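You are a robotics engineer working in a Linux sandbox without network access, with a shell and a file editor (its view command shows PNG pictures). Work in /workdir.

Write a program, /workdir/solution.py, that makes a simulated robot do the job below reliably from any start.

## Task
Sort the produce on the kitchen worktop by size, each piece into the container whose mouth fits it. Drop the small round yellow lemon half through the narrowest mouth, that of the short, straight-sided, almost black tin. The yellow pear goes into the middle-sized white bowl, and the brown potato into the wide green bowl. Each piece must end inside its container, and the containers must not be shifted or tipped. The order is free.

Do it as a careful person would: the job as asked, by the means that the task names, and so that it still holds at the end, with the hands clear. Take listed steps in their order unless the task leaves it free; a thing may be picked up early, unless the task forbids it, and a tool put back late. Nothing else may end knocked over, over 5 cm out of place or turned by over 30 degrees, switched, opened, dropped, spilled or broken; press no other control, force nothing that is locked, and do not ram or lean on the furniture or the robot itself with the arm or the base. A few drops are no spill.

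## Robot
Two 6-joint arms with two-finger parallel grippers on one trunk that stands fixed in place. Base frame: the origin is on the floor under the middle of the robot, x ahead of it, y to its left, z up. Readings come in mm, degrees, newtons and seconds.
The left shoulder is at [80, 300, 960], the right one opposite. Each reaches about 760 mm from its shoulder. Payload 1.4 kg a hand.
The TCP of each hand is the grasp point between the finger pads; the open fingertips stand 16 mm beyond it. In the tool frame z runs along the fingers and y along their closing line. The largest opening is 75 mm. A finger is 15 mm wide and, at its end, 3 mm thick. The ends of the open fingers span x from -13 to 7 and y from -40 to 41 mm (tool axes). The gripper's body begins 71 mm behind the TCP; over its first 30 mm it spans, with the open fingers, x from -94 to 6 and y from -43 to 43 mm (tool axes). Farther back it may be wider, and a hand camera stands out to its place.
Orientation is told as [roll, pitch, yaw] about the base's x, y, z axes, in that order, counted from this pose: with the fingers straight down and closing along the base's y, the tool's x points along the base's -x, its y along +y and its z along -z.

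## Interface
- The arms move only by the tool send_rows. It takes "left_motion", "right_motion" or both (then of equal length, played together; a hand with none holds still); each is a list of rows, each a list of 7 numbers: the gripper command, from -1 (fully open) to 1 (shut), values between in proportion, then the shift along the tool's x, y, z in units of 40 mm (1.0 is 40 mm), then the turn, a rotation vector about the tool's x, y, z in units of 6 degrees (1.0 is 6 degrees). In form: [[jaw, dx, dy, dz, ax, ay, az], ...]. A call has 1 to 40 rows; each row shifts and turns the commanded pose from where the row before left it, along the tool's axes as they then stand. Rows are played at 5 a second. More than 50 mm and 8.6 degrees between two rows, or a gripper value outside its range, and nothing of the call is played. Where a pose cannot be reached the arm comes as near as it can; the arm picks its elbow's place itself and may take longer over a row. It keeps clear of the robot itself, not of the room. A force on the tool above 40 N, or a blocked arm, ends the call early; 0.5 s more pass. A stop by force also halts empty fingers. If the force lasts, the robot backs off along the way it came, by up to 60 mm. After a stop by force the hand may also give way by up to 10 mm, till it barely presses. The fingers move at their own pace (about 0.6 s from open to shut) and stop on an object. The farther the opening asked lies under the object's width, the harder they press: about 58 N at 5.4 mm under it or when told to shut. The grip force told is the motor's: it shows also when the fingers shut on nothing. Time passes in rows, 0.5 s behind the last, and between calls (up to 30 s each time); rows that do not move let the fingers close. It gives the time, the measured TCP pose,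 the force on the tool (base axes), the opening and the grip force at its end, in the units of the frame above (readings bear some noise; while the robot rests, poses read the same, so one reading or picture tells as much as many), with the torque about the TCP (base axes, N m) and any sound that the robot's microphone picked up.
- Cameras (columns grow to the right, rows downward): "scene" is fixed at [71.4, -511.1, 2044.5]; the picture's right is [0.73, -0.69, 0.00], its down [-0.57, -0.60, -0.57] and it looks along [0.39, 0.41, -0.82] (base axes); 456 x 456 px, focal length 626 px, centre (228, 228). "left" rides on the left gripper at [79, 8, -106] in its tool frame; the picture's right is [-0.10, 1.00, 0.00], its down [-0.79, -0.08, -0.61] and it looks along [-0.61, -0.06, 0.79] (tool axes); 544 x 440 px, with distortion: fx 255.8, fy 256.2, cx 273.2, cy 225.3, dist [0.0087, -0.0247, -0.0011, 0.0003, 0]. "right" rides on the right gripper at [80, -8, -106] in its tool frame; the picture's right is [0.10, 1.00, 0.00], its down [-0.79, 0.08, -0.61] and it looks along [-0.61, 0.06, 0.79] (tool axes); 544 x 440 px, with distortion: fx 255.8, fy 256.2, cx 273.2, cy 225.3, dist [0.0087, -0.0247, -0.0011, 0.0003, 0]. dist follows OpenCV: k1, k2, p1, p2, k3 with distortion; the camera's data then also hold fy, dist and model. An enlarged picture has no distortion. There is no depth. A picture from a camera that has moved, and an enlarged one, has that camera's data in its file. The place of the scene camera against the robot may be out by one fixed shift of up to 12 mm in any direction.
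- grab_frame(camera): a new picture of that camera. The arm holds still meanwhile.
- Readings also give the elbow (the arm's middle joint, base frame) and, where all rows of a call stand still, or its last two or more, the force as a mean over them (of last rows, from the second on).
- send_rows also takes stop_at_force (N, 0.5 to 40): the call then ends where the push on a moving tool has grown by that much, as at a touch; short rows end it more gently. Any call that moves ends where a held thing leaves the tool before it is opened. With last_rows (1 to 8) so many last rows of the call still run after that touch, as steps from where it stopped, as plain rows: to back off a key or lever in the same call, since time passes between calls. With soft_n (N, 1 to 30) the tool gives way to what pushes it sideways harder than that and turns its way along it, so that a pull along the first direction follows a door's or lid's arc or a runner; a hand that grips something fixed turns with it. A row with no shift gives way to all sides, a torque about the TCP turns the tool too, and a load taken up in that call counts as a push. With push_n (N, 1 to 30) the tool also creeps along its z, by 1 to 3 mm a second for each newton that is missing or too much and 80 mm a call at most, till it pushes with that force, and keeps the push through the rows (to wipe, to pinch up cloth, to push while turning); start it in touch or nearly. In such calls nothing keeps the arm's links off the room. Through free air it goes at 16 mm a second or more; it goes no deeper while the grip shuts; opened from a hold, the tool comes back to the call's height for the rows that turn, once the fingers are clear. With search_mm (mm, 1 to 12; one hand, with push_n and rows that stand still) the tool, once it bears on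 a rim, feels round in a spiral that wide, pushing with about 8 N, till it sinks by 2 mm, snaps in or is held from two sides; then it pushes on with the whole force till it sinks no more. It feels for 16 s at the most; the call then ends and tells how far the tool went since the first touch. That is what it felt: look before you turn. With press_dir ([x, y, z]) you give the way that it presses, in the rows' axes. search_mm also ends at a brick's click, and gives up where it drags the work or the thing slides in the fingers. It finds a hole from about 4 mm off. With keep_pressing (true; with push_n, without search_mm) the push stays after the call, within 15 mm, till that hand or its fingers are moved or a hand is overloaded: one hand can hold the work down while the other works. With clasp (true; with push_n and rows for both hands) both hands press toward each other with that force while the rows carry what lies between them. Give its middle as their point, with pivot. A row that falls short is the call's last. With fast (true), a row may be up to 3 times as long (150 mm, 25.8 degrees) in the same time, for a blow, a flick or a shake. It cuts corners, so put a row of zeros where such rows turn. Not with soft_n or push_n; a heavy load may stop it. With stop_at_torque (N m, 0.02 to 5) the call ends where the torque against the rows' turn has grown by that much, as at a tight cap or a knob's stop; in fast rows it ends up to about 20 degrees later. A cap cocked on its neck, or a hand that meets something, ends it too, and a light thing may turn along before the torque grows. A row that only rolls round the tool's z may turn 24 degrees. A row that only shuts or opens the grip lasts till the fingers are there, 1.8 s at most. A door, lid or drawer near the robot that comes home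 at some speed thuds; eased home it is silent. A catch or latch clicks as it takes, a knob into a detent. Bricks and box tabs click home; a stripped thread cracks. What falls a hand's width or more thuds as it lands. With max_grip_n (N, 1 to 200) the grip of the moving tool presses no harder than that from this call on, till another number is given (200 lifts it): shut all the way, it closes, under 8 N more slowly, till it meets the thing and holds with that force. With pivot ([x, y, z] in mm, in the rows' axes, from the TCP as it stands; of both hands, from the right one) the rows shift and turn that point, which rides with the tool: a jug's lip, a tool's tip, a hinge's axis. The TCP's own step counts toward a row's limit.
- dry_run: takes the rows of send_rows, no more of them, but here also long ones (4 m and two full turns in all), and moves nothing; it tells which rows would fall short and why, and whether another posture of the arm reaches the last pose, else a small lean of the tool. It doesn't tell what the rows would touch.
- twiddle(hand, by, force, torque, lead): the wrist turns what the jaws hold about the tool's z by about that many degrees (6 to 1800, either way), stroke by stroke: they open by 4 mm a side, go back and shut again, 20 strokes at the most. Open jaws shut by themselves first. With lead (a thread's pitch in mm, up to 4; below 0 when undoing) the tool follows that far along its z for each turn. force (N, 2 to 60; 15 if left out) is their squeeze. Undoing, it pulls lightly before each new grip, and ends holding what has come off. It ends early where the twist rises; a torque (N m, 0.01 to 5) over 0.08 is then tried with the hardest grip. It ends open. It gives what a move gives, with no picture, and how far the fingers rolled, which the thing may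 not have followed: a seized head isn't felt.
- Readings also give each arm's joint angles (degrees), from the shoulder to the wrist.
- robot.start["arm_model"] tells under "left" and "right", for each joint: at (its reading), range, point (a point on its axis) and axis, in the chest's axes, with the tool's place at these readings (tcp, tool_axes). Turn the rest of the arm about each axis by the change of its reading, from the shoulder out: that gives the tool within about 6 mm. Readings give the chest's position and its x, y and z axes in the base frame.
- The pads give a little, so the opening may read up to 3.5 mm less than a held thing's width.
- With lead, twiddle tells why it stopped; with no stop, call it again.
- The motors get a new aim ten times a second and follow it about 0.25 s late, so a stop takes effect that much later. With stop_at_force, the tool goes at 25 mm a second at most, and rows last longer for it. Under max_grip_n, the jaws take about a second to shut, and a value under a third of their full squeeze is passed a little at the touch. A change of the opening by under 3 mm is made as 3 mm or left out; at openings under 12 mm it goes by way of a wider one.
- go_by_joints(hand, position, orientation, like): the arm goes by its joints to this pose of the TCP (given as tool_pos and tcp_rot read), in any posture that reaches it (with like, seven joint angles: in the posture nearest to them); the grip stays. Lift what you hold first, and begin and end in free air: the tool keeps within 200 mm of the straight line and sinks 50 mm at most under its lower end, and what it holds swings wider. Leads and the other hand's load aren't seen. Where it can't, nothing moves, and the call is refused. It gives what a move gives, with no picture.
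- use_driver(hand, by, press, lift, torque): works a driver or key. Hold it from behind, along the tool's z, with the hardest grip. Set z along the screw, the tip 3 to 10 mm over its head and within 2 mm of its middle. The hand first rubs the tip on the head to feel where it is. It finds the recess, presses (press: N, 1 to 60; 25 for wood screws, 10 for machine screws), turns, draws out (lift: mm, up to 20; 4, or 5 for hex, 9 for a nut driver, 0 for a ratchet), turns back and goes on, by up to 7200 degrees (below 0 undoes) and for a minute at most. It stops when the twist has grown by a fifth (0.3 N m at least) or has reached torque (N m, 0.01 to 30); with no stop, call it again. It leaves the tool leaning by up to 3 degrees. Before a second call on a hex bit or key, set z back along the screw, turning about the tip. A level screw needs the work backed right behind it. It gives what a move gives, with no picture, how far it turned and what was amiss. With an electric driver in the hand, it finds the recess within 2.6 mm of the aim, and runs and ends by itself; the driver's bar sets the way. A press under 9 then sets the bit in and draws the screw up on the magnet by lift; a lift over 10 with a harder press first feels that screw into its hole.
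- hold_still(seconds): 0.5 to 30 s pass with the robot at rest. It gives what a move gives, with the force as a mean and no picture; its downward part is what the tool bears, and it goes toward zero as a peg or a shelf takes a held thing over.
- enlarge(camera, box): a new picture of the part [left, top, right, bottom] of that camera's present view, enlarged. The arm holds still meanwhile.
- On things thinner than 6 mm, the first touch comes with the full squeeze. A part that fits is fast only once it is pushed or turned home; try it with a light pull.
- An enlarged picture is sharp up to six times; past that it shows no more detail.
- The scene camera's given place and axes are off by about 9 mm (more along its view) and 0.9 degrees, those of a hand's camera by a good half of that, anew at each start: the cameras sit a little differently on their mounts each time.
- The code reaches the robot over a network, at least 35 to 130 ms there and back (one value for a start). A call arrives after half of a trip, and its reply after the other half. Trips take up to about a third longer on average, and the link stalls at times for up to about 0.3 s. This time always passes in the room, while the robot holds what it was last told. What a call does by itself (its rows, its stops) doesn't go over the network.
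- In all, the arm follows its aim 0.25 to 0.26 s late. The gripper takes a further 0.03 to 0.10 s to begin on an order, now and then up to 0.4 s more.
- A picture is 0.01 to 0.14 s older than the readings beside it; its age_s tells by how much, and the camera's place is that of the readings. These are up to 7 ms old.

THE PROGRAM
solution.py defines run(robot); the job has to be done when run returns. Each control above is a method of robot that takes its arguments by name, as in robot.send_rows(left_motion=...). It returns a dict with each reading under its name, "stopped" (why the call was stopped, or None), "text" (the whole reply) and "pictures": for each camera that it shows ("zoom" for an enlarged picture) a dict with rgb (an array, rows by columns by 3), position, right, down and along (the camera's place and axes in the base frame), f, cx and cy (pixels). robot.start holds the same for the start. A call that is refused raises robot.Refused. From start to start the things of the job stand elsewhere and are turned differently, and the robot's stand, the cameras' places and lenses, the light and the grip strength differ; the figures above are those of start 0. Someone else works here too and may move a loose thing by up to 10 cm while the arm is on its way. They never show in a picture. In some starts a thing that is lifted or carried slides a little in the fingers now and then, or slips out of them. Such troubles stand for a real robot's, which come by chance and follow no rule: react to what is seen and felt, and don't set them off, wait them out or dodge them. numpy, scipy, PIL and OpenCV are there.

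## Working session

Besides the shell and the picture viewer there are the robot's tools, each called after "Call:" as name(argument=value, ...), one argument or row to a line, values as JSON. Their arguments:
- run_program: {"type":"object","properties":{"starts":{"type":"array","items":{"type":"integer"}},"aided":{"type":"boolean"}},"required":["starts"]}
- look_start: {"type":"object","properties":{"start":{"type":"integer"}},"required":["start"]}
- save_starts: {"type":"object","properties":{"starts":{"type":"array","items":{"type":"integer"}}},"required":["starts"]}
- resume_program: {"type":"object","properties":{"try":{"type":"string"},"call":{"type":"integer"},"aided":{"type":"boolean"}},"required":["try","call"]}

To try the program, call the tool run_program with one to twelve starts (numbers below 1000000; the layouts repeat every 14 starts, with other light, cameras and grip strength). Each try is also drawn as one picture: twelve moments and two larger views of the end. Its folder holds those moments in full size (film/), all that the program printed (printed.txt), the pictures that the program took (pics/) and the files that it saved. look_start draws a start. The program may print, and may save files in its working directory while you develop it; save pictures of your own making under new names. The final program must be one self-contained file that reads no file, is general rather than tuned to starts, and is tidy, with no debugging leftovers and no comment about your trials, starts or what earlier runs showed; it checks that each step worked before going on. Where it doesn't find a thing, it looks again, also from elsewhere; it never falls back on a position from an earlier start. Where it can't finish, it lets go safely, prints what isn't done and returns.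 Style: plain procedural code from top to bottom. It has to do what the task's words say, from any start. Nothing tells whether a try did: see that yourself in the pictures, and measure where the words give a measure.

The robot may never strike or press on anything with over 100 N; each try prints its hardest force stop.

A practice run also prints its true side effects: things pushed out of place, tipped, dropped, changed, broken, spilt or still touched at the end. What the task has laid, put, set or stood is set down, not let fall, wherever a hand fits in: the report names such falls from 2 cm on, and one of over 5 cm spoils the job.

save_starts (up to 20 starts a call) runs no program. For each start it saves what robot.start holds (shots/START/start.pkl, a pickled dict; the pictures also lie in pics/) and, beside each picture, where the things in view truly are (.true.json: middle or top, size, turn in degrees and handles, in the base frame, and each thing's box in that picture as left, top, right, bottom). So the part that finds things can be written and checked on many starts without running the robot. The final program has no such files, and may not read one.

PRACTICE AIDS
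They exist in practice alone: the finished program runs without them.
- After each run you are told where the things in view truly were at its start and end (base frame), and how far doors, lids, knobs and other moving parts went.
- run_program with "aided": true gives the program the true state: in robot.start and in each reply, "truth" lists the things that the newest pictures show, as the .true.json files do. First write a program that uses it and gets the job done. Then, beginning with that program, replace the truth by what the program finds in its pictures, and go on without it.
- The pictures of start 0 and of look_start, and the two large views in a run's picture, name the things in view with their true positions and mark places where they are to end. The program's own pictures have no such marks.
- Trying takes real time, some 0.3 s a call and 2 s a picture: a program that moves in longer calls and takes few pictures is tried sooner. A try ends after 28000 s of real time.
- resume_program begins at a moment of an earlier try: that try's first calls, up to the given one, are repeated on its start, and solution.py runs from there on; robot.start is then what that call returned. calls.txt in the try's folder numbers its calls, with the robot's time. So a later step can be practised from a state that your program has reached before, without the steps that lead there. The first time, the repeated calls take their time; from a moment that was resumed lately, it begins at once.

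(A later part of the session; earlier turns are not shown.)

```bash
cd /workdir && ls . dev runs && cat dev/p1.py
```

```text
.:
dev
pics
runs
shots
solution.py
start0

dev:
arm.py
common.py
e2.py
e3.py
e4.py
f1.py
f2.py
f3.py
f4.py
kin.py
m0.png
m1.png
m2.png
mont.py
p1.py
p2.py
sceneviews.pkl
show.py
t1.py
v.png
v2.png
v3.png
v_0.png
v_1.png
views.pkl
views2.pkl
vis0.py

runs:
002_start1
005_start0
006_start0
007_start0
007_start1
008_start2
009_start0
009_start1
010_start0
010_start1
"""Sort a pear, a lemon half and a potato into the containers whose mouths fit them.

The things are found by fitting their outlines in the pictures of all cameras. One Kalman filter holds their places
and the pose errors of the scene camera and of both hands. Grasps and releases are planned against a model of the
gripper, so that it keeps off the containers and the worktop. Units are mm, degrees and newtons, in the base frame.
"""
import cv2
import numpy as np
from scipy.spatial.transform import Rotation

# ---------------------------------------------------------------- the job and its things

GOALS = {"pear": "white bowl", "lemon half": "tin", "potato": "green bowl"}
NAMES = ("green bowl", "pear", "lemon half", "white bowl", "tin", "potato")
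COLOURS = {"green bowl": "green", "pear": "yellow", "lemon half": "yellow",
           "white bowl": "white", "tin": "dark", "potato": "brown"}

# Round things as (height, radius): containers from their foot, pieces from the middle of their widest part.
PROFILES = {
    "green bowl": [(0, 34), (6, 34.5), (12, 42), (22, 54), (35, 60.5), (48, 64), (61, 69.5)],
    "white bowl": [(0, 29), (6, 30.5), (12, 37.5), (22, 46), (35, 51.5), (50, 55.3), (66, 60)],
    "tin": [(0, 40.7), (60, 44.2)],
    "pear": [(-33, 11.5), (-30, 19.5), (-25, 25.6), (-18, 30.3), (-9, 33.8), (0, 34.8), (9, 33.6), (19, 28.7),
             (29, 22.6), (39, 18.7), (49, 16), (59, 13.6), (64, 10.4), (66.3, 7.6)],
    "lemon half": [(32.3 * np.sin(a), 32.3 * np.cos(a)) for a in np.linspace(0, 1.5, 12)],
}
POTATO_HALF_SIZE = (46, 32, 26.5)
WALL = 4
FLOOR = 6
WORKTOP_HEIGHT, WORKTOP_SPREAD = 910, 25  # a usual worktop; the pictures tell the true height

# ---------------------------------------------------------------- the robot

HANDS = ("left", "right")
HIP = {"left": np.array([60., 300, 960]), "right": np.array([60., -300, 960])}  # first axis, at shoulder height
SHOULDER_OFFSET, UPPER_ARM, FOREARM, WRIST = 20, 264, np.hypot(245, 60), 74
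STRAIGHT_ELBOW = np.degrees(np.arctan2(60, 245))
WRIST_TO_TCP = np.array([44, 0, 166.3])
JOINT_FRICTION = np.array([.15, .55, .45, .45, .05, .05])  # how far each joint trails its command
FULL_OPENING = 75
GRIP_FORCE = 25
UP = np.array([0., 0, 1])
FINGERS_DOWN = np.diag([-1., 1, -1])

# Outline of the right hand's open fingers in its tool frame. The left hand is its mirror image.
FINGER_EDGES = np.array([
    [(-40, -38.7, -28), (-11.3, -37.2, 5.5), (1.6, -37.2, 15.6), (8.2, -38.5, 15.7), (8.7, -43.8, -14.5),
     (8.3, -59.5, -51), (5.9, -61.3, -69.2), (-35.6, -61.8, -68.8)],
    [(-52.2, 39.4, -42.5), (-11.3, 37.2, 5.5), (1.6, 37.2, 15.6), (8.2, 38.5, 15.7), (8.7, 43.8, -14.5),
     (8.7, 60.7, -54.9), (8.7, 60.7, -62.5), (-39.5, 60.5, -62.6)]])

# The filter's state: shift and turn of each camera's carrier, the worktop's height, each thing's place and yaw.
CARRIER = {name: slice(6 * i, 6 * i + 6) for i, name in enumerate(("scene",) + HANDS)}
WORKTOP = 18
SLOT = {name: slice(19 + 4 * i, 23 + 4 * i) for i, name in enumerate(NAMES)}
STATE_SIZE = 19 + 4 * len(NAMES)


# ---------------------------------------------------------------- geometry

def turn(axes, angles):
    return Rotation.from_euler(axes, angles, degrees=True).as_matrix()


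def from_vector(vector):
    return Rotation.from_rotvec(vector, degrees=True).as_matrix()


def to_vector(matrix):
    return Rotation.from_matrix(matrix).as_rotvec(degrees=True)


def length(vectors):
    return np.linalg.norm(vectors, axis=-1)


def unit(vectors):
    return vectors / (length(vectors)[..., None] + 1e-9)


def ramp(value, zero_at, one_at):
    return np.clip((value - zero_at) / (one_at - zero_at), 0, 1)


def grid(*axes):
    return np.stack(np.meshgrid(*axes, indexing="ij"), -1).reshape(-1, len(axes))


def ring(radius, height, count=40):
    angles = np.arange(count) * 2 * np.pi / count
    return np.c_[radius * np.cos(angles), radius * np.sin(angles), np.full(count, height)]


def sphere(count):
    index = np.arange(count) + .5
    height, angle = 1 - 2 * index / count, index * np.pi * (3 - 5 ** .5)
    radius = np.sqrt(1 - height ** 2)
    return np.c_[radius * np.cos(angle), radius * np.sin(angle), height]


def surface_points(name):
    if name in PROFILES:
        return np.vstack([ring(radius, height) for height, radius in PROFILES[name]])
    points = sphere(700)
    bluntness = (np.abs(points[:, 0]) ** 2.8 + length(points[:, 1:]) ** 2.8) ** (1 / 2.8)
    return points / bluntness[:, None] * POTATO_HALF_SIZE


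SHAPES = {name: surface_points(name) for name in NAMES}


def new_job(robot):
    state = np.zeros(STATE_SIZE)
    state[WORKTOP] = WORKTOP_HEIGHT
    spread = np.ones(STATE_SIZE)
    spread[WORKTOP] = WORKTOP_SPREAD
    spread[CARRIER["scene"]] = 8, 8, 10, .6, .6, .6
    for hand in HANDS:
        spread[CARRIER[hand]] = 3.5, 3.5, 3.5, 2, 2, 3.5
    job = {"robot": robot, "readings": robot.start, "state": state, "cov": np.diag(spread ** 2),
           "random": np.random.default_rng(0), "stance": {}, "wood": {}, "mount": {}, "last_look": {},
           "held": None, "inside": {}, "opening": dict.fromkeys(HANDS, FULL_OPENING)}
    job["command"] = {hand: read_pose(job, hand) for hand in HANDS}
    return job


def thing_pose(job, name, state=None):
    values = (job["state"] if state is None else state)[SLOT[name]]
    return values[:3].copy(), turn("z", values[3]) @ job["stance"][name]


def thing_points(job, name, state=None):
    position, axes = thing_pose(job, name, state)
    return SHAPES[name] @ axes.T + position


# ---------------------------------------------------------------- kinematics

def tool_axes(heading, tilt, lean=0, roll=0):
    """Axes of a tool that is tilted from straight down toward a heading."""
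    return turn("z", heading) @ turn("YXZ", [-tilt, lean, roll]) @ FINGERS_DOWN


def level(heading):
    return turn("z", heading)[:, 0]


def bearing(hand, point):
    return np.degrees(np.arctan2(point[1] - HIP[hand][1], point[0] - HIP[hand][0]))


def arm_points(hand, joints):
    """Shoulder, elbow and the two wrist joints."""
    swing, shoulder, elbow, wrist = joints[:4]
    outward = level(swing)
    points = [HIP[hand] + SHOULDER_OFFSET * outward]
    for size, angle in ((UPPER_ARM, shoulder), (FOREARM, shoulder + elbow - STRAIGHT_ELBOW),
                        (WRIST, shoulder + elbow + wrist)):
        points.append(points[-1] + size * (np.sin(np.radians(angle)) * outward + np.cos(np.radians(angle)) * UP))
    return np.array(points)


def pose_of_joints(hand, joints):
    axes = tool_axes(joints[0], 180 - joints[1:4].sum(), joints[4], joints[5])
    return arm_points(hand, joints)[-1] + axes @ WRIST_TO_TCP, axes


def nearest_joints(hand, pose):
    """Joint angles for a pose, without regard to their limits; beyond reach the elbow is straight."""
    position, axes = pose
    centre = position - axes @ WRIST_TO_TCP
    swing = bearing(hand, centre)
    local = turn("z", -swing) @ axes @ FINGERS_DOWN
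    tilt = -np.arctan2(local[0, 2], local[2, 2])
    lean, roll = -np.arcsin(np.clip(local[1, 2], -1, 1)), np.arctan2(local[1, 0], local[1, 1])
    out = length((centre - HIP[hand])[:2]) - SHOULDER_OFFSET - WRIST * np.sin(tilt)
    rise = centre[2] - HIP[hand][2] + WRIST * np.cos(tilt)
    bend = np.arccos(np.clip((out ** 2 + rise ** 2 - UPPER_ARM ** 2 - FOREARM ** 2) / (2 * UPPER_ARM * FOREARM), -1, 1))
    shoulder = np.arctan2(out, rise) - np.arctan2(FOREARM * np.sin(bend), UPPER_ARM + FOREARM * np.cos(bend))
    elbow = bend + np.radians(STRAIGHT_ELBOW)
    return np.r_[swing, np.degrees([shoulder, elbow, np.pi - tilt - shoulder - elbow, lean, roll])]


def within_limits(joints, spare=0):
    low = np.array([-120, -60, STRAIGHT_ELBOW + 7, -86, -80, -115]) + spare
    high = np.array([120, 110, 165, 86, 80, 115]) - spare / 3
    return np.clip(joints, low, high)


def read_pose(job, hand):
    readings = job["readings"]
    return np.array(readings[hand + "_tool_pos"], float), turn("xyz", readings[hand + "_tcp_rot"]) @ FINGERS_DOWN


def read_opening(job, hand):
    return job["readings"][hand + "_gripper_width"]


def corrected(pose, error):
    return pose[0] + pose[1] @ error[:3], pose[1] @ from_vector(error[3:])


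def true_pose(job, hand):
    return corrected(read_pose(job, hand), job["state"][CARRIER[hand]])


def joints_for(job, hand, pose):
    """The joint readings at which the tool truly has this pose."""
    error = job["state"][CARRIER[hand]]
    axes = pose[1] @ from_vector(error[3:]).T
    return nearest_joints(hand, (pose[0] - axes @ error[:3], axes))


def in_reach(job, hand, pose, spare=6):
    joints = joints_for(job, hand, pose)
    return np.array_equal(joints, within_limits(joints, spare))


def least_tilt(job, hand, position, heading, tilt):
    """The first tilt from the given one on at which the tool reaches the position, or None."""
    for tried in np.arange(tilt, 100, 1.5):
        if in_reach(job, hand, (position, tool_axes(heading, tried))):
            return tried
    return None


def reachable_pose(job, hand, position, heading, tilt):
    tilt = least_tilt(job, hand, position, heading, tilt)
    return None if tilt is None else (position, tool_axes(heading, tilt))


# ---------------------------------------------------------------- motion

def straight_line(start, end, step):
    shift, twist = end[0] - start[0], to_vector(start[1].T @ end[1])
    count = int(max(length(shift) / step, length(twist) / (step / 5))) + 1
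    return [(start[0] + shift * part, start[1] @ from_vector(twist * part)) for part in np.arange(1, count + 1) / count]


def play(job, hand, commands, **options):
    """Send commanded poses as rows. Returns whether all of them were played."""
    jaw = float(1 - 2 * job["opening"][hand] / FULL_OPENING)
    for first in range(0, len(commands), 40):
        rows = []
        position, axes = job["command"][hand]
        for next_position, next_axes in commands[first:first + 40]:
            shift, twist = axes.T @ (next_position - position), to_vector(axes.T @ next_axes)
            rows.append([jaw] + (shift / 40).tolist() + (twist / 6).tolist())
            position, axes = next_position, next_axes
        reply = job["readings"] = job["robot"].send_rows(**{hand + "_motion": rows}, **options)
        if reply["stopped"] or "out of reach" in reply["text"]:
            job["command"][hand] = read_pose(job, hand)
            return False
        job["command"][hand] = position, axes
    return True


def move(job, hand, poses, step=25):
    """Take the tool through true poses on straight lines, leading each joint by its friction."""
    path = [true_pose(job, hand)]
    for pose in poses:
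        path += straight_line(path[-1], pose, step)
    joints = nearest_joints(hand, read_pose(job, hand))
    lead = np.clip(nearest_joints(hand, job["command"][hand]) - joints, -JOINT_FRICTION, JOINT_FRICTION)
    commands = [job["command"][hand]]
    for pose in path[1:]:
        wanted = within_limits(joints_for(job, hand, pose))
        lead = np.clip(lead + 3 * (wanted - joints), -JOINT_FRICTION, JOINT_FRICTION)
        joints = wanted
        commands += straight_line(commands[-1], pose_of_joints(hand, joints + lead), 40)
    return play(job, hand, commands[1:] + commands[-1:])


def settle(job, hand, pose, tolerance=1.2, tries=4):
    """Nudge the joints until the readings put the tool at the true pose."""
    wanted = within_limits(joints_for(job, hand, pose))
    for _ in range(tries):
        if length(true_pose(job, hand)[0] - pose[0]) < tolerance:
            break
        joints = nearest_joints(hand, read_pose(job, hand))
        command = nearest_joints(hand, job["command"][hand])
        way = np.sign(wanted - joints)
        lead = way * np.clip((command - joints) * way, .8 * JOINT_FRICTION, JOINT_FRICTION + .9)
        command = np.where(np.abs(wanted - joints) < .08, command, wanted + lead)
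        commands = straight_line(job["command"][hand], pose_of_joints(hand, command), 20)
        if not play(job, hand, commands + commands[-1:]):
            return False
    return True


def set_opening(job, hand, opening):
    job["opening"][hand] = min(opening, FULL_OPENING)
    play(job, hand, [job["command"][hand]] * 4, max_grip_n=GRIP_FORCE)
    return read_opening(job, hand)
```

```bash
cd /workdir && cat dev/p2.py
```

```text
# ---------------------------------------------------------------- pictures

def make_view(picture):
    """An undistorted picture with its pinhole camera and its brightness and colour channels for edge finding."""
    rgb, focal = np.ascontiguousarray(picture["rgb"], np.uint8), picture["f"]
    if picture.get("dist") is not None:
        pinhole = np.array([[focal, 0, picture["cx"]], [0, focal, picture["cy"]], [0, 0, 1]])
        lens = pinhole.copy()
        lens[1, 1] = picture.get("fy", focal)
        rgb = cv2.undistort(rgb, lens, np.array(picture["dist"], float), None, pinhole)
    smooth = cv2.GaussianBlur(rgb.astype(np.float32), (0, 0), .8)
    red, green, blue = np.moveaxis(np.log(smooth + 25), 2, 0)
    axes = Rotation.from_matrix(np.c_[picture["right"], picture["down"], picture["along"]]).as_matrix()
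    return {"rgb": smooth, "channels": np.dstack([.4 * red + .4 * green + .2 * blue, 3 * (red - green), green - blue]),
            "size": np.array(rgb.shape[1::-1]), "f": focal, "centre": np.array([picture["cx"], picture["cy"]]) - .5,
            "eye": np.array(picture["position"], float), "axes": axes}


def depth_of(view, points):
    return (points - view["eye"]) @ view["axes"][:, 2]


def project(view, points):
    local = (points - view["eye"]) @ view["axes"]
    return view["centre"] + view["f"] * local[..., :2] / np.maximum(local[..., 2:], 5)


def pixel_rate(view, points, directions):
    """Pixels along the given picture directions for each mm that the points move in the base frame."""
    local = (points - view["eye"]) @ view["axes"]
    rate = np.c_[directions, -(directions * local[:, :2]).sum(1) / local[:, 2]] * view["f"] / local[:, 2:]
    return rate @ view["axes"].T


def sample(image, pixels):
    """Values at a two-dimensional array of pixels."""
    pixels = pixels.astype(np.float32)
    return np.concatenate([cv2.remap(image, part[..., 0], part[..., 1], cv2.INTER_LINEAR,
                                     borderMode=cv2.BORDER_REPLICATE)
                           for part in np.array_split(pixels, len(pixels) // 30000 + 1)])


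def paint(mask, pixels, border=5):
    hull = cv2.convexHull(np.clip(pixels, -9000, 9000).round().astype(np.int32))
    cv2.fillConvexPoly(mask, hull, 1)
    cv2.polylines(mask, [hull], True, 1, border)


def in_sight(view, mask, pixels):
    index = np.clip(pixels, 0, view["size"] - 1).round().astype(int)
    return ((pixels > 4) & (pixels < view["size"] - 5)).all(-1) & (mask[index[..., 1], index[..., 0]] == 0)


def find_edges(view, pixels, normals, reach, colour=None):
    """Offset along each normal to the likeliest edge within reach, and how clear that edge is, from 0 to 1."""
    offsets = np.arange(-np.ceil(reach) - 1, np.ceil(reach) + 1.1, .5)
    line = pixels[:, None] + normals[:, None] * offsets[:, None]
    aside = 1.5 * (normals[:, ::-1] * [1, -1])[:, None]
    strips = [sample(view["channels"], line + side * aside) for side in (-1, 0, 1)]
    profile = sum(strips) / 3
    slope = length(profile[:, 2:] - profile[:, :-2])
    before, peak, after = slope[:, :-2], slope[:, 1:-1], slope[:, 2:]
    offsets, line = offsets[2:-2], line[:, 2:-2]
    across = length(strips[2] - strips[0])[:, 2:-2] / 3
    clear = ramp(peak - 1.5 * across, .005, .035) * (peak >= before) * (peak >= after)
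    merit = clear * peak / (peak + .08) * np.exp(-.8 * (offsets / reach) ** 2)
    if colour:
        within = sample(view["colours"][colour], line - 2.5 * normals[:, None])
        merit *= .3 + within
        if colour != "brown":
            merit *= 1.4 - sample(view["colours"][colour], line + 2.5 * normals[:, None])
    best = np.arange(len(pixels)), merit.argmax(1)
    fraction = .25 * (before - after)[best] / np.minimum((before - 2 * peak + after)[best], -1e-6)
    return offsets[best[1]] + np.clip(fraction, -.5, .5), clear[best]


def robust_step(rates, misses, weights, scales, information, pull):
    """One least-squares step with a prior, in which misses beyond their scale count less and less."""
    step = np.zeros(rates.shape[1])
    for _ in range(5):
        weighted = rates.T * (weights / (1 + ((misses - rates @ step) / scales) ** 2) ** 2)
        total = information + weighted @ rates
        step = np.linalg.solve(total, weighted @ misses + information @ pull)
    return step, total


# ---------------------------------------------------------------- the robot in the pictures

def finger_edges(hand, opening):
    edges = FINGER_EDGES + np.array([-1, 1])[:, None, None] * [0, (opening - FULL_OPENING) / 2, 0]
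    return edges if hand == "right" else edges[::-1] * [1, -1, 1]


def finger_outline(view, edges):
    counts = (8, 3, 1, 5, 10, 3, 6)
    segment = np.repeat(range(len(counts)), counts)
    part = np.concatenate([(np.arange(count) + .5) / count for count in counts])[:, None]
    points = edges[:, segment] * (1 - part) + edges[:, segment + 1] * part
    along = unit(np.diff(project(view, edges), axis=1))[:, segment]
    normals = along[..., ::-1] * [1, -1] * np.array([-1, 1])[:, None, None]
    return points.reshape(-1, 3), normals.reshape(-1, 2)


def calibrate_mount(job, hand, picture):
    """Find where the camera sits on the hand from the outline of the fingers; the best fit so far is kept."""
    view = make_view(picture)
    position, axes = read_pose(job, hand)
    given_eye, given_axes = axes.T @ (view["eye"] - position), axes.T @ view["axes"]
    view.update(eye=given_eye, axes=given_axes)
    edges = finger_edges(hand, read_opening(job, hand))
    points, normals = finger_outline(view, edges)
    shifts = grid(np.arange(-18, 19, 1.2), np.arange(-18, 19, 1.2), np.arange(-18, 19, 2.)) @ given_axes.T
    pixels = project(view, points - shifts[:, None])
    brightness = np.log(view["rgb"].max(2) + 25)
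    contrast = sample(brightness, pixels + 3 * normals) - sample(brightness, pixels - 3 * normals)
    view["eye"] = given_eye + shifts[np.tanh(contrast / .4).mean(1).argmax()]
    information = np.diag(np.repeat([4.5, .3], 3) ** -2)
    for reach in (5, 4, 3, 2, 2, 2):
        points, normals = finger_outline(view, edges)
        misses, clear = find_edges(view, project(view, points), normals, reach)
        rate = pixel_rate(view, points, normals)
        rates = -np.c_[rate, np.radians(np.cross(points - view["eye"], rate))]
        pull = np.r_[given_eye - view["eye"], to_vector(given_axes @ view["axes"].T)]
        step, _ = robust_step(rates, misses, 2 * clear, reach / 2, information, pull)
        view.update(eye=view["eye"] + step[:3], axes=from_vector(step[3:]) @ view["axes"])
    match = np.mean(clear * (np.abs(misses) < .8))
    if hand not in job["mount"] or match > job["mount"][hand]["match"]:
        job["mount"][hand] = {"eye": view["eye"], "axes": view["axes"], "match": match}


def robot_mask(job, view):
    """Pixels in which the robot may hide the things."""
    mask = np.zeros(view["size"][::-1], np.uint8)
    for hand in HANDS if view["camera"] == "scene" else (view["camera"],):
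        position, axes = true_pose(job, hand)
        opening = read_opening(job, hand)
        parts = list(finger_edges(hand, opening)) + [grid((-94, 7), (-55, 55), (-62, -90))]
        for part in parts:
            paint(mask, project(view, part @ axes.T + position), 9)
        if view["camera"] == "scene":
            links = arm_points(hand, nearest_joints(hand, read_pose(job, hand)))
            palm, camera = position + axes @ [-44, 0, -100], position + axes @ [90, 0, -120]
            for start, end, radius in ((links[0], links[1], 42), (links[1], links[2], 48), (links[2], links[3], 52),
                                       (links[3], palm, 36), (palm, camera, 16)):
                paint(mask, project(view, np.vstack([start + radius * sphere(60), end + radius * sphere(60)])))
    return mask


# ---------------------------------------------------------------- the things in the pictures

def aim(view, state):
    """Put the view's camera where the state says that it is."""
    position, axes = view["carrier"] = corrected(view["given"], state[CARRIER[view["camera"]]])
    view.update(eye=position + axes @ view["mount"]["eye"], axes=axes @ view["mount"]["axes"])


def colour_maps(job, view):
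    """How well each pixel fits each colour, with the worktop's wood as the reference for light and colour cast."""
    red, green, blue = np.moveaxis(np.log(view["rgb"] + 15), 2, 0)
    tones = np.dstack([red - green, green - blue, green])
    wooden = (np.abs(tones - [.42, .9, 4.7]) < [.16, .5, .6]).all(2)
    around = np.zeros(wooden.shape, np.uint8)
    for name in job["stance"]:
        paint(around, project(view, ring(130, job["state"][WORKTOP]) + thing_pose(job, name)[0] * [1, 1, 0]))
    if (wooden & (around > 0)).sum() > 4000:
        job["wood"][view["camera"]] = np.median(tones[wooden & (around > 0)], 0)
    elif view["camera"] not in job["wood"]:
        job["wood"][view["camera"]] = np.median(tones[wooden], 0) if wooden.sum() > 500 else np.array([.4, .85, 4.75])
    redder, yellower, lighter = np.moveaxis(tones - job["wood"][view["camera"]], 2, 0)
    yellowish = ramp(redder - .05 * yellower, -.11, -.16) * ramp(redder, -.5, -.38) * ramp(yellower, -.5, -.25)
    maps = {"green": ramp(redder, -.25, -.45) * ramp(yellower - redder, -.4, -.1),
            "yellow": yellowish * ramp(lighter, -.35, 0),
            "shaded yellow": yellowish * ramp(yellower, -.2, .1) * ramp(lighter, -1, -.7),
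            "white": ramp(yellower, -.2, -.45) * ramp(lighter, -.45, -.1) * ramp(redder, -.6, -.45),
            "dark": ramp(lighter + yellower, -.6, -.95) * ramp(lighter, 0, -.3) * ramp(redder, -.55, -.42),
            "brown": ramp(redder - .05 * yellower, -.17, -.11) * ramp(lighter + yellower, -.9, -.5)}
    return {colour: values.astype(np.float32) for colour, values in maps.items()}


def prepare_view(job, camera, picture):
    view = make_view(picture)
    if camera == "scene":
        view.update(camera=camera, given=(view["eye"], view["axes"]), mount={"eye": np.zeros(3), "axes": np.eye(3)})
    else:
        view.update(camera=camera, given=read_pose(job, camera), mount=job["mount"][camera])
    aim(view, job["state"])
    view.update(mask=robot_mask(job, view), colours=colour_maps(job, view))
    return view


def outline(view, name, points, count=64):
    """Evenly spaced places on a thing's outline: their points on the thing, their pixels and outward normals."""
    pixels = project(view, points)
    hull = cv2.convexHull(pixels.astype(np.float32), returnPoints=False).ravel()
    hull = np.r_[hull, hull[0]]
    sides = np.diff(pixels[hull], axis=0)
    run = np.r_[0, np.cumsum(length(sides))]
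    marks = (np.arange(count) + .5) * run[-1] / count
    side = np.searchsorted(run, marks) - 1
    if name == "pear":  # the hull spans the hollow of its neck
        on_skin = length(np.diff(points[hull], axis=0))[side] < 22
        marks, side = marks[on_skin], side[on_skin]
    places = np.stack([np.interp(marks, run, points[hull, axis]) for axis in range(3)], 1)
    return places, project(view, places), unit(sides[side][:, ::-1] * [1, -1])


def standing(job):
    return [name for name in job["stance"] if name not in job["inside"]]


def hiding_mask(job, view, name, position, state=None):
    """Pixels in which the robot or a nearer thing hides a thing at this position."""
    mask = view["mask"].copy()
    for other in job["stance"]:
        points = thing_points(job, other, state)
        nearer = length((points.mean(0) - view["eye"])[:2]) < length((position - view["eye"])[:2])
        if other == name or depth_of(view, points).max() < 15:
            continue
        if other in job["inside"]:
            points = points[points[:, 2] > thing_points(job, job["inside"][other], state)[:, 2].max()]
            nearer |= job["inside"][other] == name
        if nearer and len(points):
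            paint(mask, project(view, points))
    return mask


def visible_outline(job, view, name, points, state=None):
    """The part of a thing's outline that is in sight, and its share of the whole."""
    if depth_of(view, points).min() < 20:
        return None, 0
    places, pixels, normals = outline(view, name, points)
    seen = in_sight(view, hiding_mask(job, view, name, points.mean(0), state), pixels)
    return ((places[seen], pixels[seen], normals[seen]), seen.mean()) if seen.sum() >= 10 else (None, 0)


def measure_outline(view, name, position, contour, reach):
    """Misses between an outline and the picture, their rates for the thing's shift and yaw, and how well it fits."""
    places, pixels, normals = contour
    rate = pixel_rate(view, places, normals)
    slack = max(1., length(rate).mean() * {"potato": 2.6, "pear": 1.6}.get(name, 1.1))
    reach = max(reach, 1.5 * slack, 2)
    misses, clear = find_edges(view, pixels, normals, reach, COLOURS[name])
    inner = pixels - normals * (length(rate) * np.array([4, 8, 14])[:, None] + 1)[..., None]
    coloured = sample(view["colours"][COLOURS[name]], inner).mean()
    return {"misses": misses, "weights": .4 * clear / slack ** 2, "scales": np.full(len(misses), reach / 1.5),
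            "rates": np.c_[rate, np.radians(np.cross(places - position, rate)[:, 2])],
            "match": np.mean(clear * ramp(np.abs(misses), 1.5 * slack, .75 * slack)) * ramp(coloured, .15, .45)}


def rough_state(job, view):
    """Search the states that the filter allows for the one that lays the outlines best on their colours."""
    parts = {}
    for name in standing(job):
        contour, _ = visible_outline(job, view, name, thing_points(job, name))
        if contour and name != "potato":
            parts[name] = [values[::2] for values in contour]
    if not parts:
        return job["state"].copy(), 0
    root = np.linalg.cholesky(job["cov"])
    rates = {name: np.stack([state_rates(view, name, places, pixel_rate(view, places, np.tile(way, (len(places), 1))))
                             for way in np.eye(2)], 1) @ root for name, (places, _, _) in parts.items()}
    stacked = np.vstack(list(rates.values())).reshape(-1, STATE_SIZE)
    spread = np.sqrt((stacked ** 2).sum(1).mean())
    if spread < 2:
        return job["state"].copy(), spread
    modes = np.linalg.svd(stacked, full_matrices=False)[2][:8].T
    mean, cov = np.zeros(8), 1.5 * np.eye(8)
    for blur in np.maximum(1.5, spread * np.array([.4, .3, .2, .13, .08])):
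        trials = job["random"].multivariate_normal(mean, cov, 1200)
        merit = -.003 * (trials ** 2).sum(1) * len(stacked) / 2
        for name, (_, pixels, normals) in parts.items():
            shifted = pixels + np.moveaxis(rates[name] @ modes @ trials.T, 2, 0)
            colour = cv2.GaussianBlur(view["colours"][COLOURS[name]], (0, 0), blur)
            merit += (sample(colour, shifted - 1.3 * blur * normals)
                      - sample(colour, shifted + 1.3 * blur * normals)).sum(1)
        best = trials[np.argsort(merit)[-40:]]
        mean, cov = best.mean(0), 1.5 * np.cov(best.T)
    return job["state"] + root @ modes @ mean, spread


def state_rates(view, name, places, rates):
    """Spread the rates for a thing's own pose over the whole state."""
    position, axes = view["carrier"]
    full = np.zeros((len(places), STATE_SIZE))
    full[:, SLOT[name].start:SLOT[name].start + rates.shape[1]] = rates
    full[:, CARRIER[view["camera"]]] = -np.c_[rates[:, :3] @ axes,
                                              np.radians(np.cross(places - position, rates[:, :3])) @ axes]
    return full


def fit_state(job, view, state, reach, ignored=()):
    """Iterated Kalman update from the outlines. Returns the state, its covariance and each thing's fit and share."""
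    information = total = np.linalg.inv(job["cov"])
    fits = {}
    for reach in reach * np.array([1, 1, .7, .5, .3, 0, 0, 0]):
        aim(view, state)
        rows, fits = [], {}
        for name in standing(job):
            contour, share = visible_outline(job, view, name, thing_points(job, name, state), state)
            if contour:
                found = measure_outline(view, name, state[SLOT[name]][:3], contour, reach)
                fits[name] = found["match"], share
                if name not in ignored:
                    rows.append((state_rates(view, name, contour[0], found["rates"]),
                                 found["misses"], found["weights"], found["scales"]))
        if not rows:
            aim(view, job["state"])
            return job["state"], job["cov"], fits
        step, total = robust_step(*map(np.concatenate, zip(*rows)), information, job["state"] - state)
        state = state + step
    aim(view, state)
    cov = np.linalg.inv(total)
    return state, (cov + cov.T) / 2, fits


# ---------------------------------------------------------------- searching for a thing

def stances(name):
    """The ways in which a thing can rest on the worktop."""
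    if name == "potato":
        return [turn("z", yaw) for yaw in range(0, 180, 15)]
    if name == "pear":
        return [np.eye(3)] + [turn("yz", [108, yaw]) for yaw in range(0, 360, 20)]
    return [np.eye(3), turn("y", 180)] if name == "lemon half" else [np.eye(3)]


def rest_height(name, stance):
    return -(SHAPES[name] @ stance[2]).min()


def likely_spots(job, view, name):
    """Free spots of the worktop near the robot at which the picture has the thing's colour."""
    spots = grid(np.arange(100, 1000, 4.), np.arange(-1100, 1100, 4.), [job["state"][WORKTOP]])
    spots = spots[np.minimum(*(length(spots - HIP[hand]) for hand in HANDS)) < 880]
    for other in standing(job):
        if other != name:
            spots = spots[length((spots - thing_pose(job, other)[0])[:, :2]) > 55]
    pixels = project(view, spots + UP * np.ptp(SHAPES[name][:, 2]) * (.35 if name in GOALS else .8))
    colour = sample(cv2.GaussianBlur(view["colours"][COLOURS[name]], (0, 0), 3), pixels[:, None])[:, 0]
    return spots[in_sight(view, view["mask"], pixels) & (depth_of(view, spots) > 90) & (colour > .4)]


def rate_spots(view, name, stance, spots, slopes, mask):
    """How well the thing's outline fits the picture at each of some neighbouring spots."""
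    middle = spots.mean(0)
    points = SHAPES[name] @ stance.T + middle + UP * rest_height(name, stance)
    places, _, normals = outline(view, name, points, 36)
    pixels = project(view, places + (spots - middle)[:, None])
    along_x, along_y = sample(slopes[0], pixels), sample(slopes[1], pixels)
    outward = length(along_x * normals[:, :1] + along_y * normals[:, 1:])
    across = length(along_x * normals[:, 1:] - along_y * normals[:, :1])
    merit = (outward - across) / (outward + across + .03)
    margin = normals * (1 + 5 * view["f"] / depth_of(view, middle))
    colour = view["colours"][COLOURS[name]]
    merit *= .2 + .8 * sample(colour, pixels - margin)
    if name != "potato":
        merit *= 1 - .7 * sample(colour, pixels + margin)
    seen = in_sight(view, mask, pixels)
    return (merit * seen).sum(1) / np.maximum(seen.sum(1), .75 * len(places))


def polish(job, view, name, position, stance):
    """Fit one thing's pose to a picture. Returns the pose and its merit."""
    information = np.diag(np.array([30., 30, 4 + 3 * job["cov"][WORKTOP, WORKTOP] ** .5, 30]) ** -2)
    change, merit = np.zeros(4), 0
    for reach in (5, 4, 3, 2, 0, 0):
        pose = position + change[:3], turn("z", change[3]) @ stance
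        contour, share = visible_outline(job, view, name, SHAPES[name] @ pose[1].T + pose[0])
        if not contour:
            return pose, 0
        found = measure_outline(view, name, pose[0], contour, reach * view["f"] / depth_of(view, pose[0]))
        merit = found["match"] * ramp(share, .1, .65)
        change += robust_step(found["rates"], found["misses"], found["weights"], found["scales"],
                              information, -change)[0]
    return pose, merit


def search(job, view, name):
    """Look for a thing all over the worktop. Returns the likeliest poses with their merits, the best first."""
    spots = likely_spots(job, view, name)
    blurred = cv2.GaussianBlur(view["channels"], (0, 0), 1.3)
    slopes = [cv2.Sobel(blurred, -1, 1, 0) / 4, cv2.Sobel(blurred, -1, 0, 1) / 4]
    size = 160 if view["camera"] == "scene" else 60
    tiles = np.floor(spots[:, 0] / size) * 1000 + np.floor(spots[:, 1] / size)
    rated = []
    for tile in np.unique(tiles):
        near = spots[tiles == tile]
        mask = hiding_mask(job, view, name, near.mean(0))
        for stance in stances(name):
            merit = rate_spots(view, name, stance, near, slopes, mask)
            rated.append((merit.max(), near[merit.argmax()] + UP * rest_height(name, stance), stance))
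    rated.sort(key=lambda entry: -entry[0])
    chosen = []
    for _, position, stance in rated:
        if len(chosen) < 10 and sum(length(position - other) < 35 for other, _ in chosen) < 3:
            chosen.append((position, stance))
    return sorted((polish(job, view, name, *pose) for pose in chosen), key=lambda entry: -entry[1])


def put(job, name, pose, spread, resting=True):
    """Enter a thing in the filter anew. The height of a resting thing is tied to the worktop's."""
    slot, cov = SLOT[name], job["cov"]
    job["stance"][name] = pose[1]
    job["state"][slot] = np.r_[pose[0], 0]
    cov[slot, :] = cov[:, slot] = 0
    if resting:
        height = slot.start + 2
        job["state"][height] = job["state"][WORKTOP] + rest_height(name, pose[1])
        cov[height, :] = cov[WORKTOP, :]
        cov[:, height] = cov[:, WORKTOP]
    cov[slot, slot] += np.diag(np.square(spread))
```

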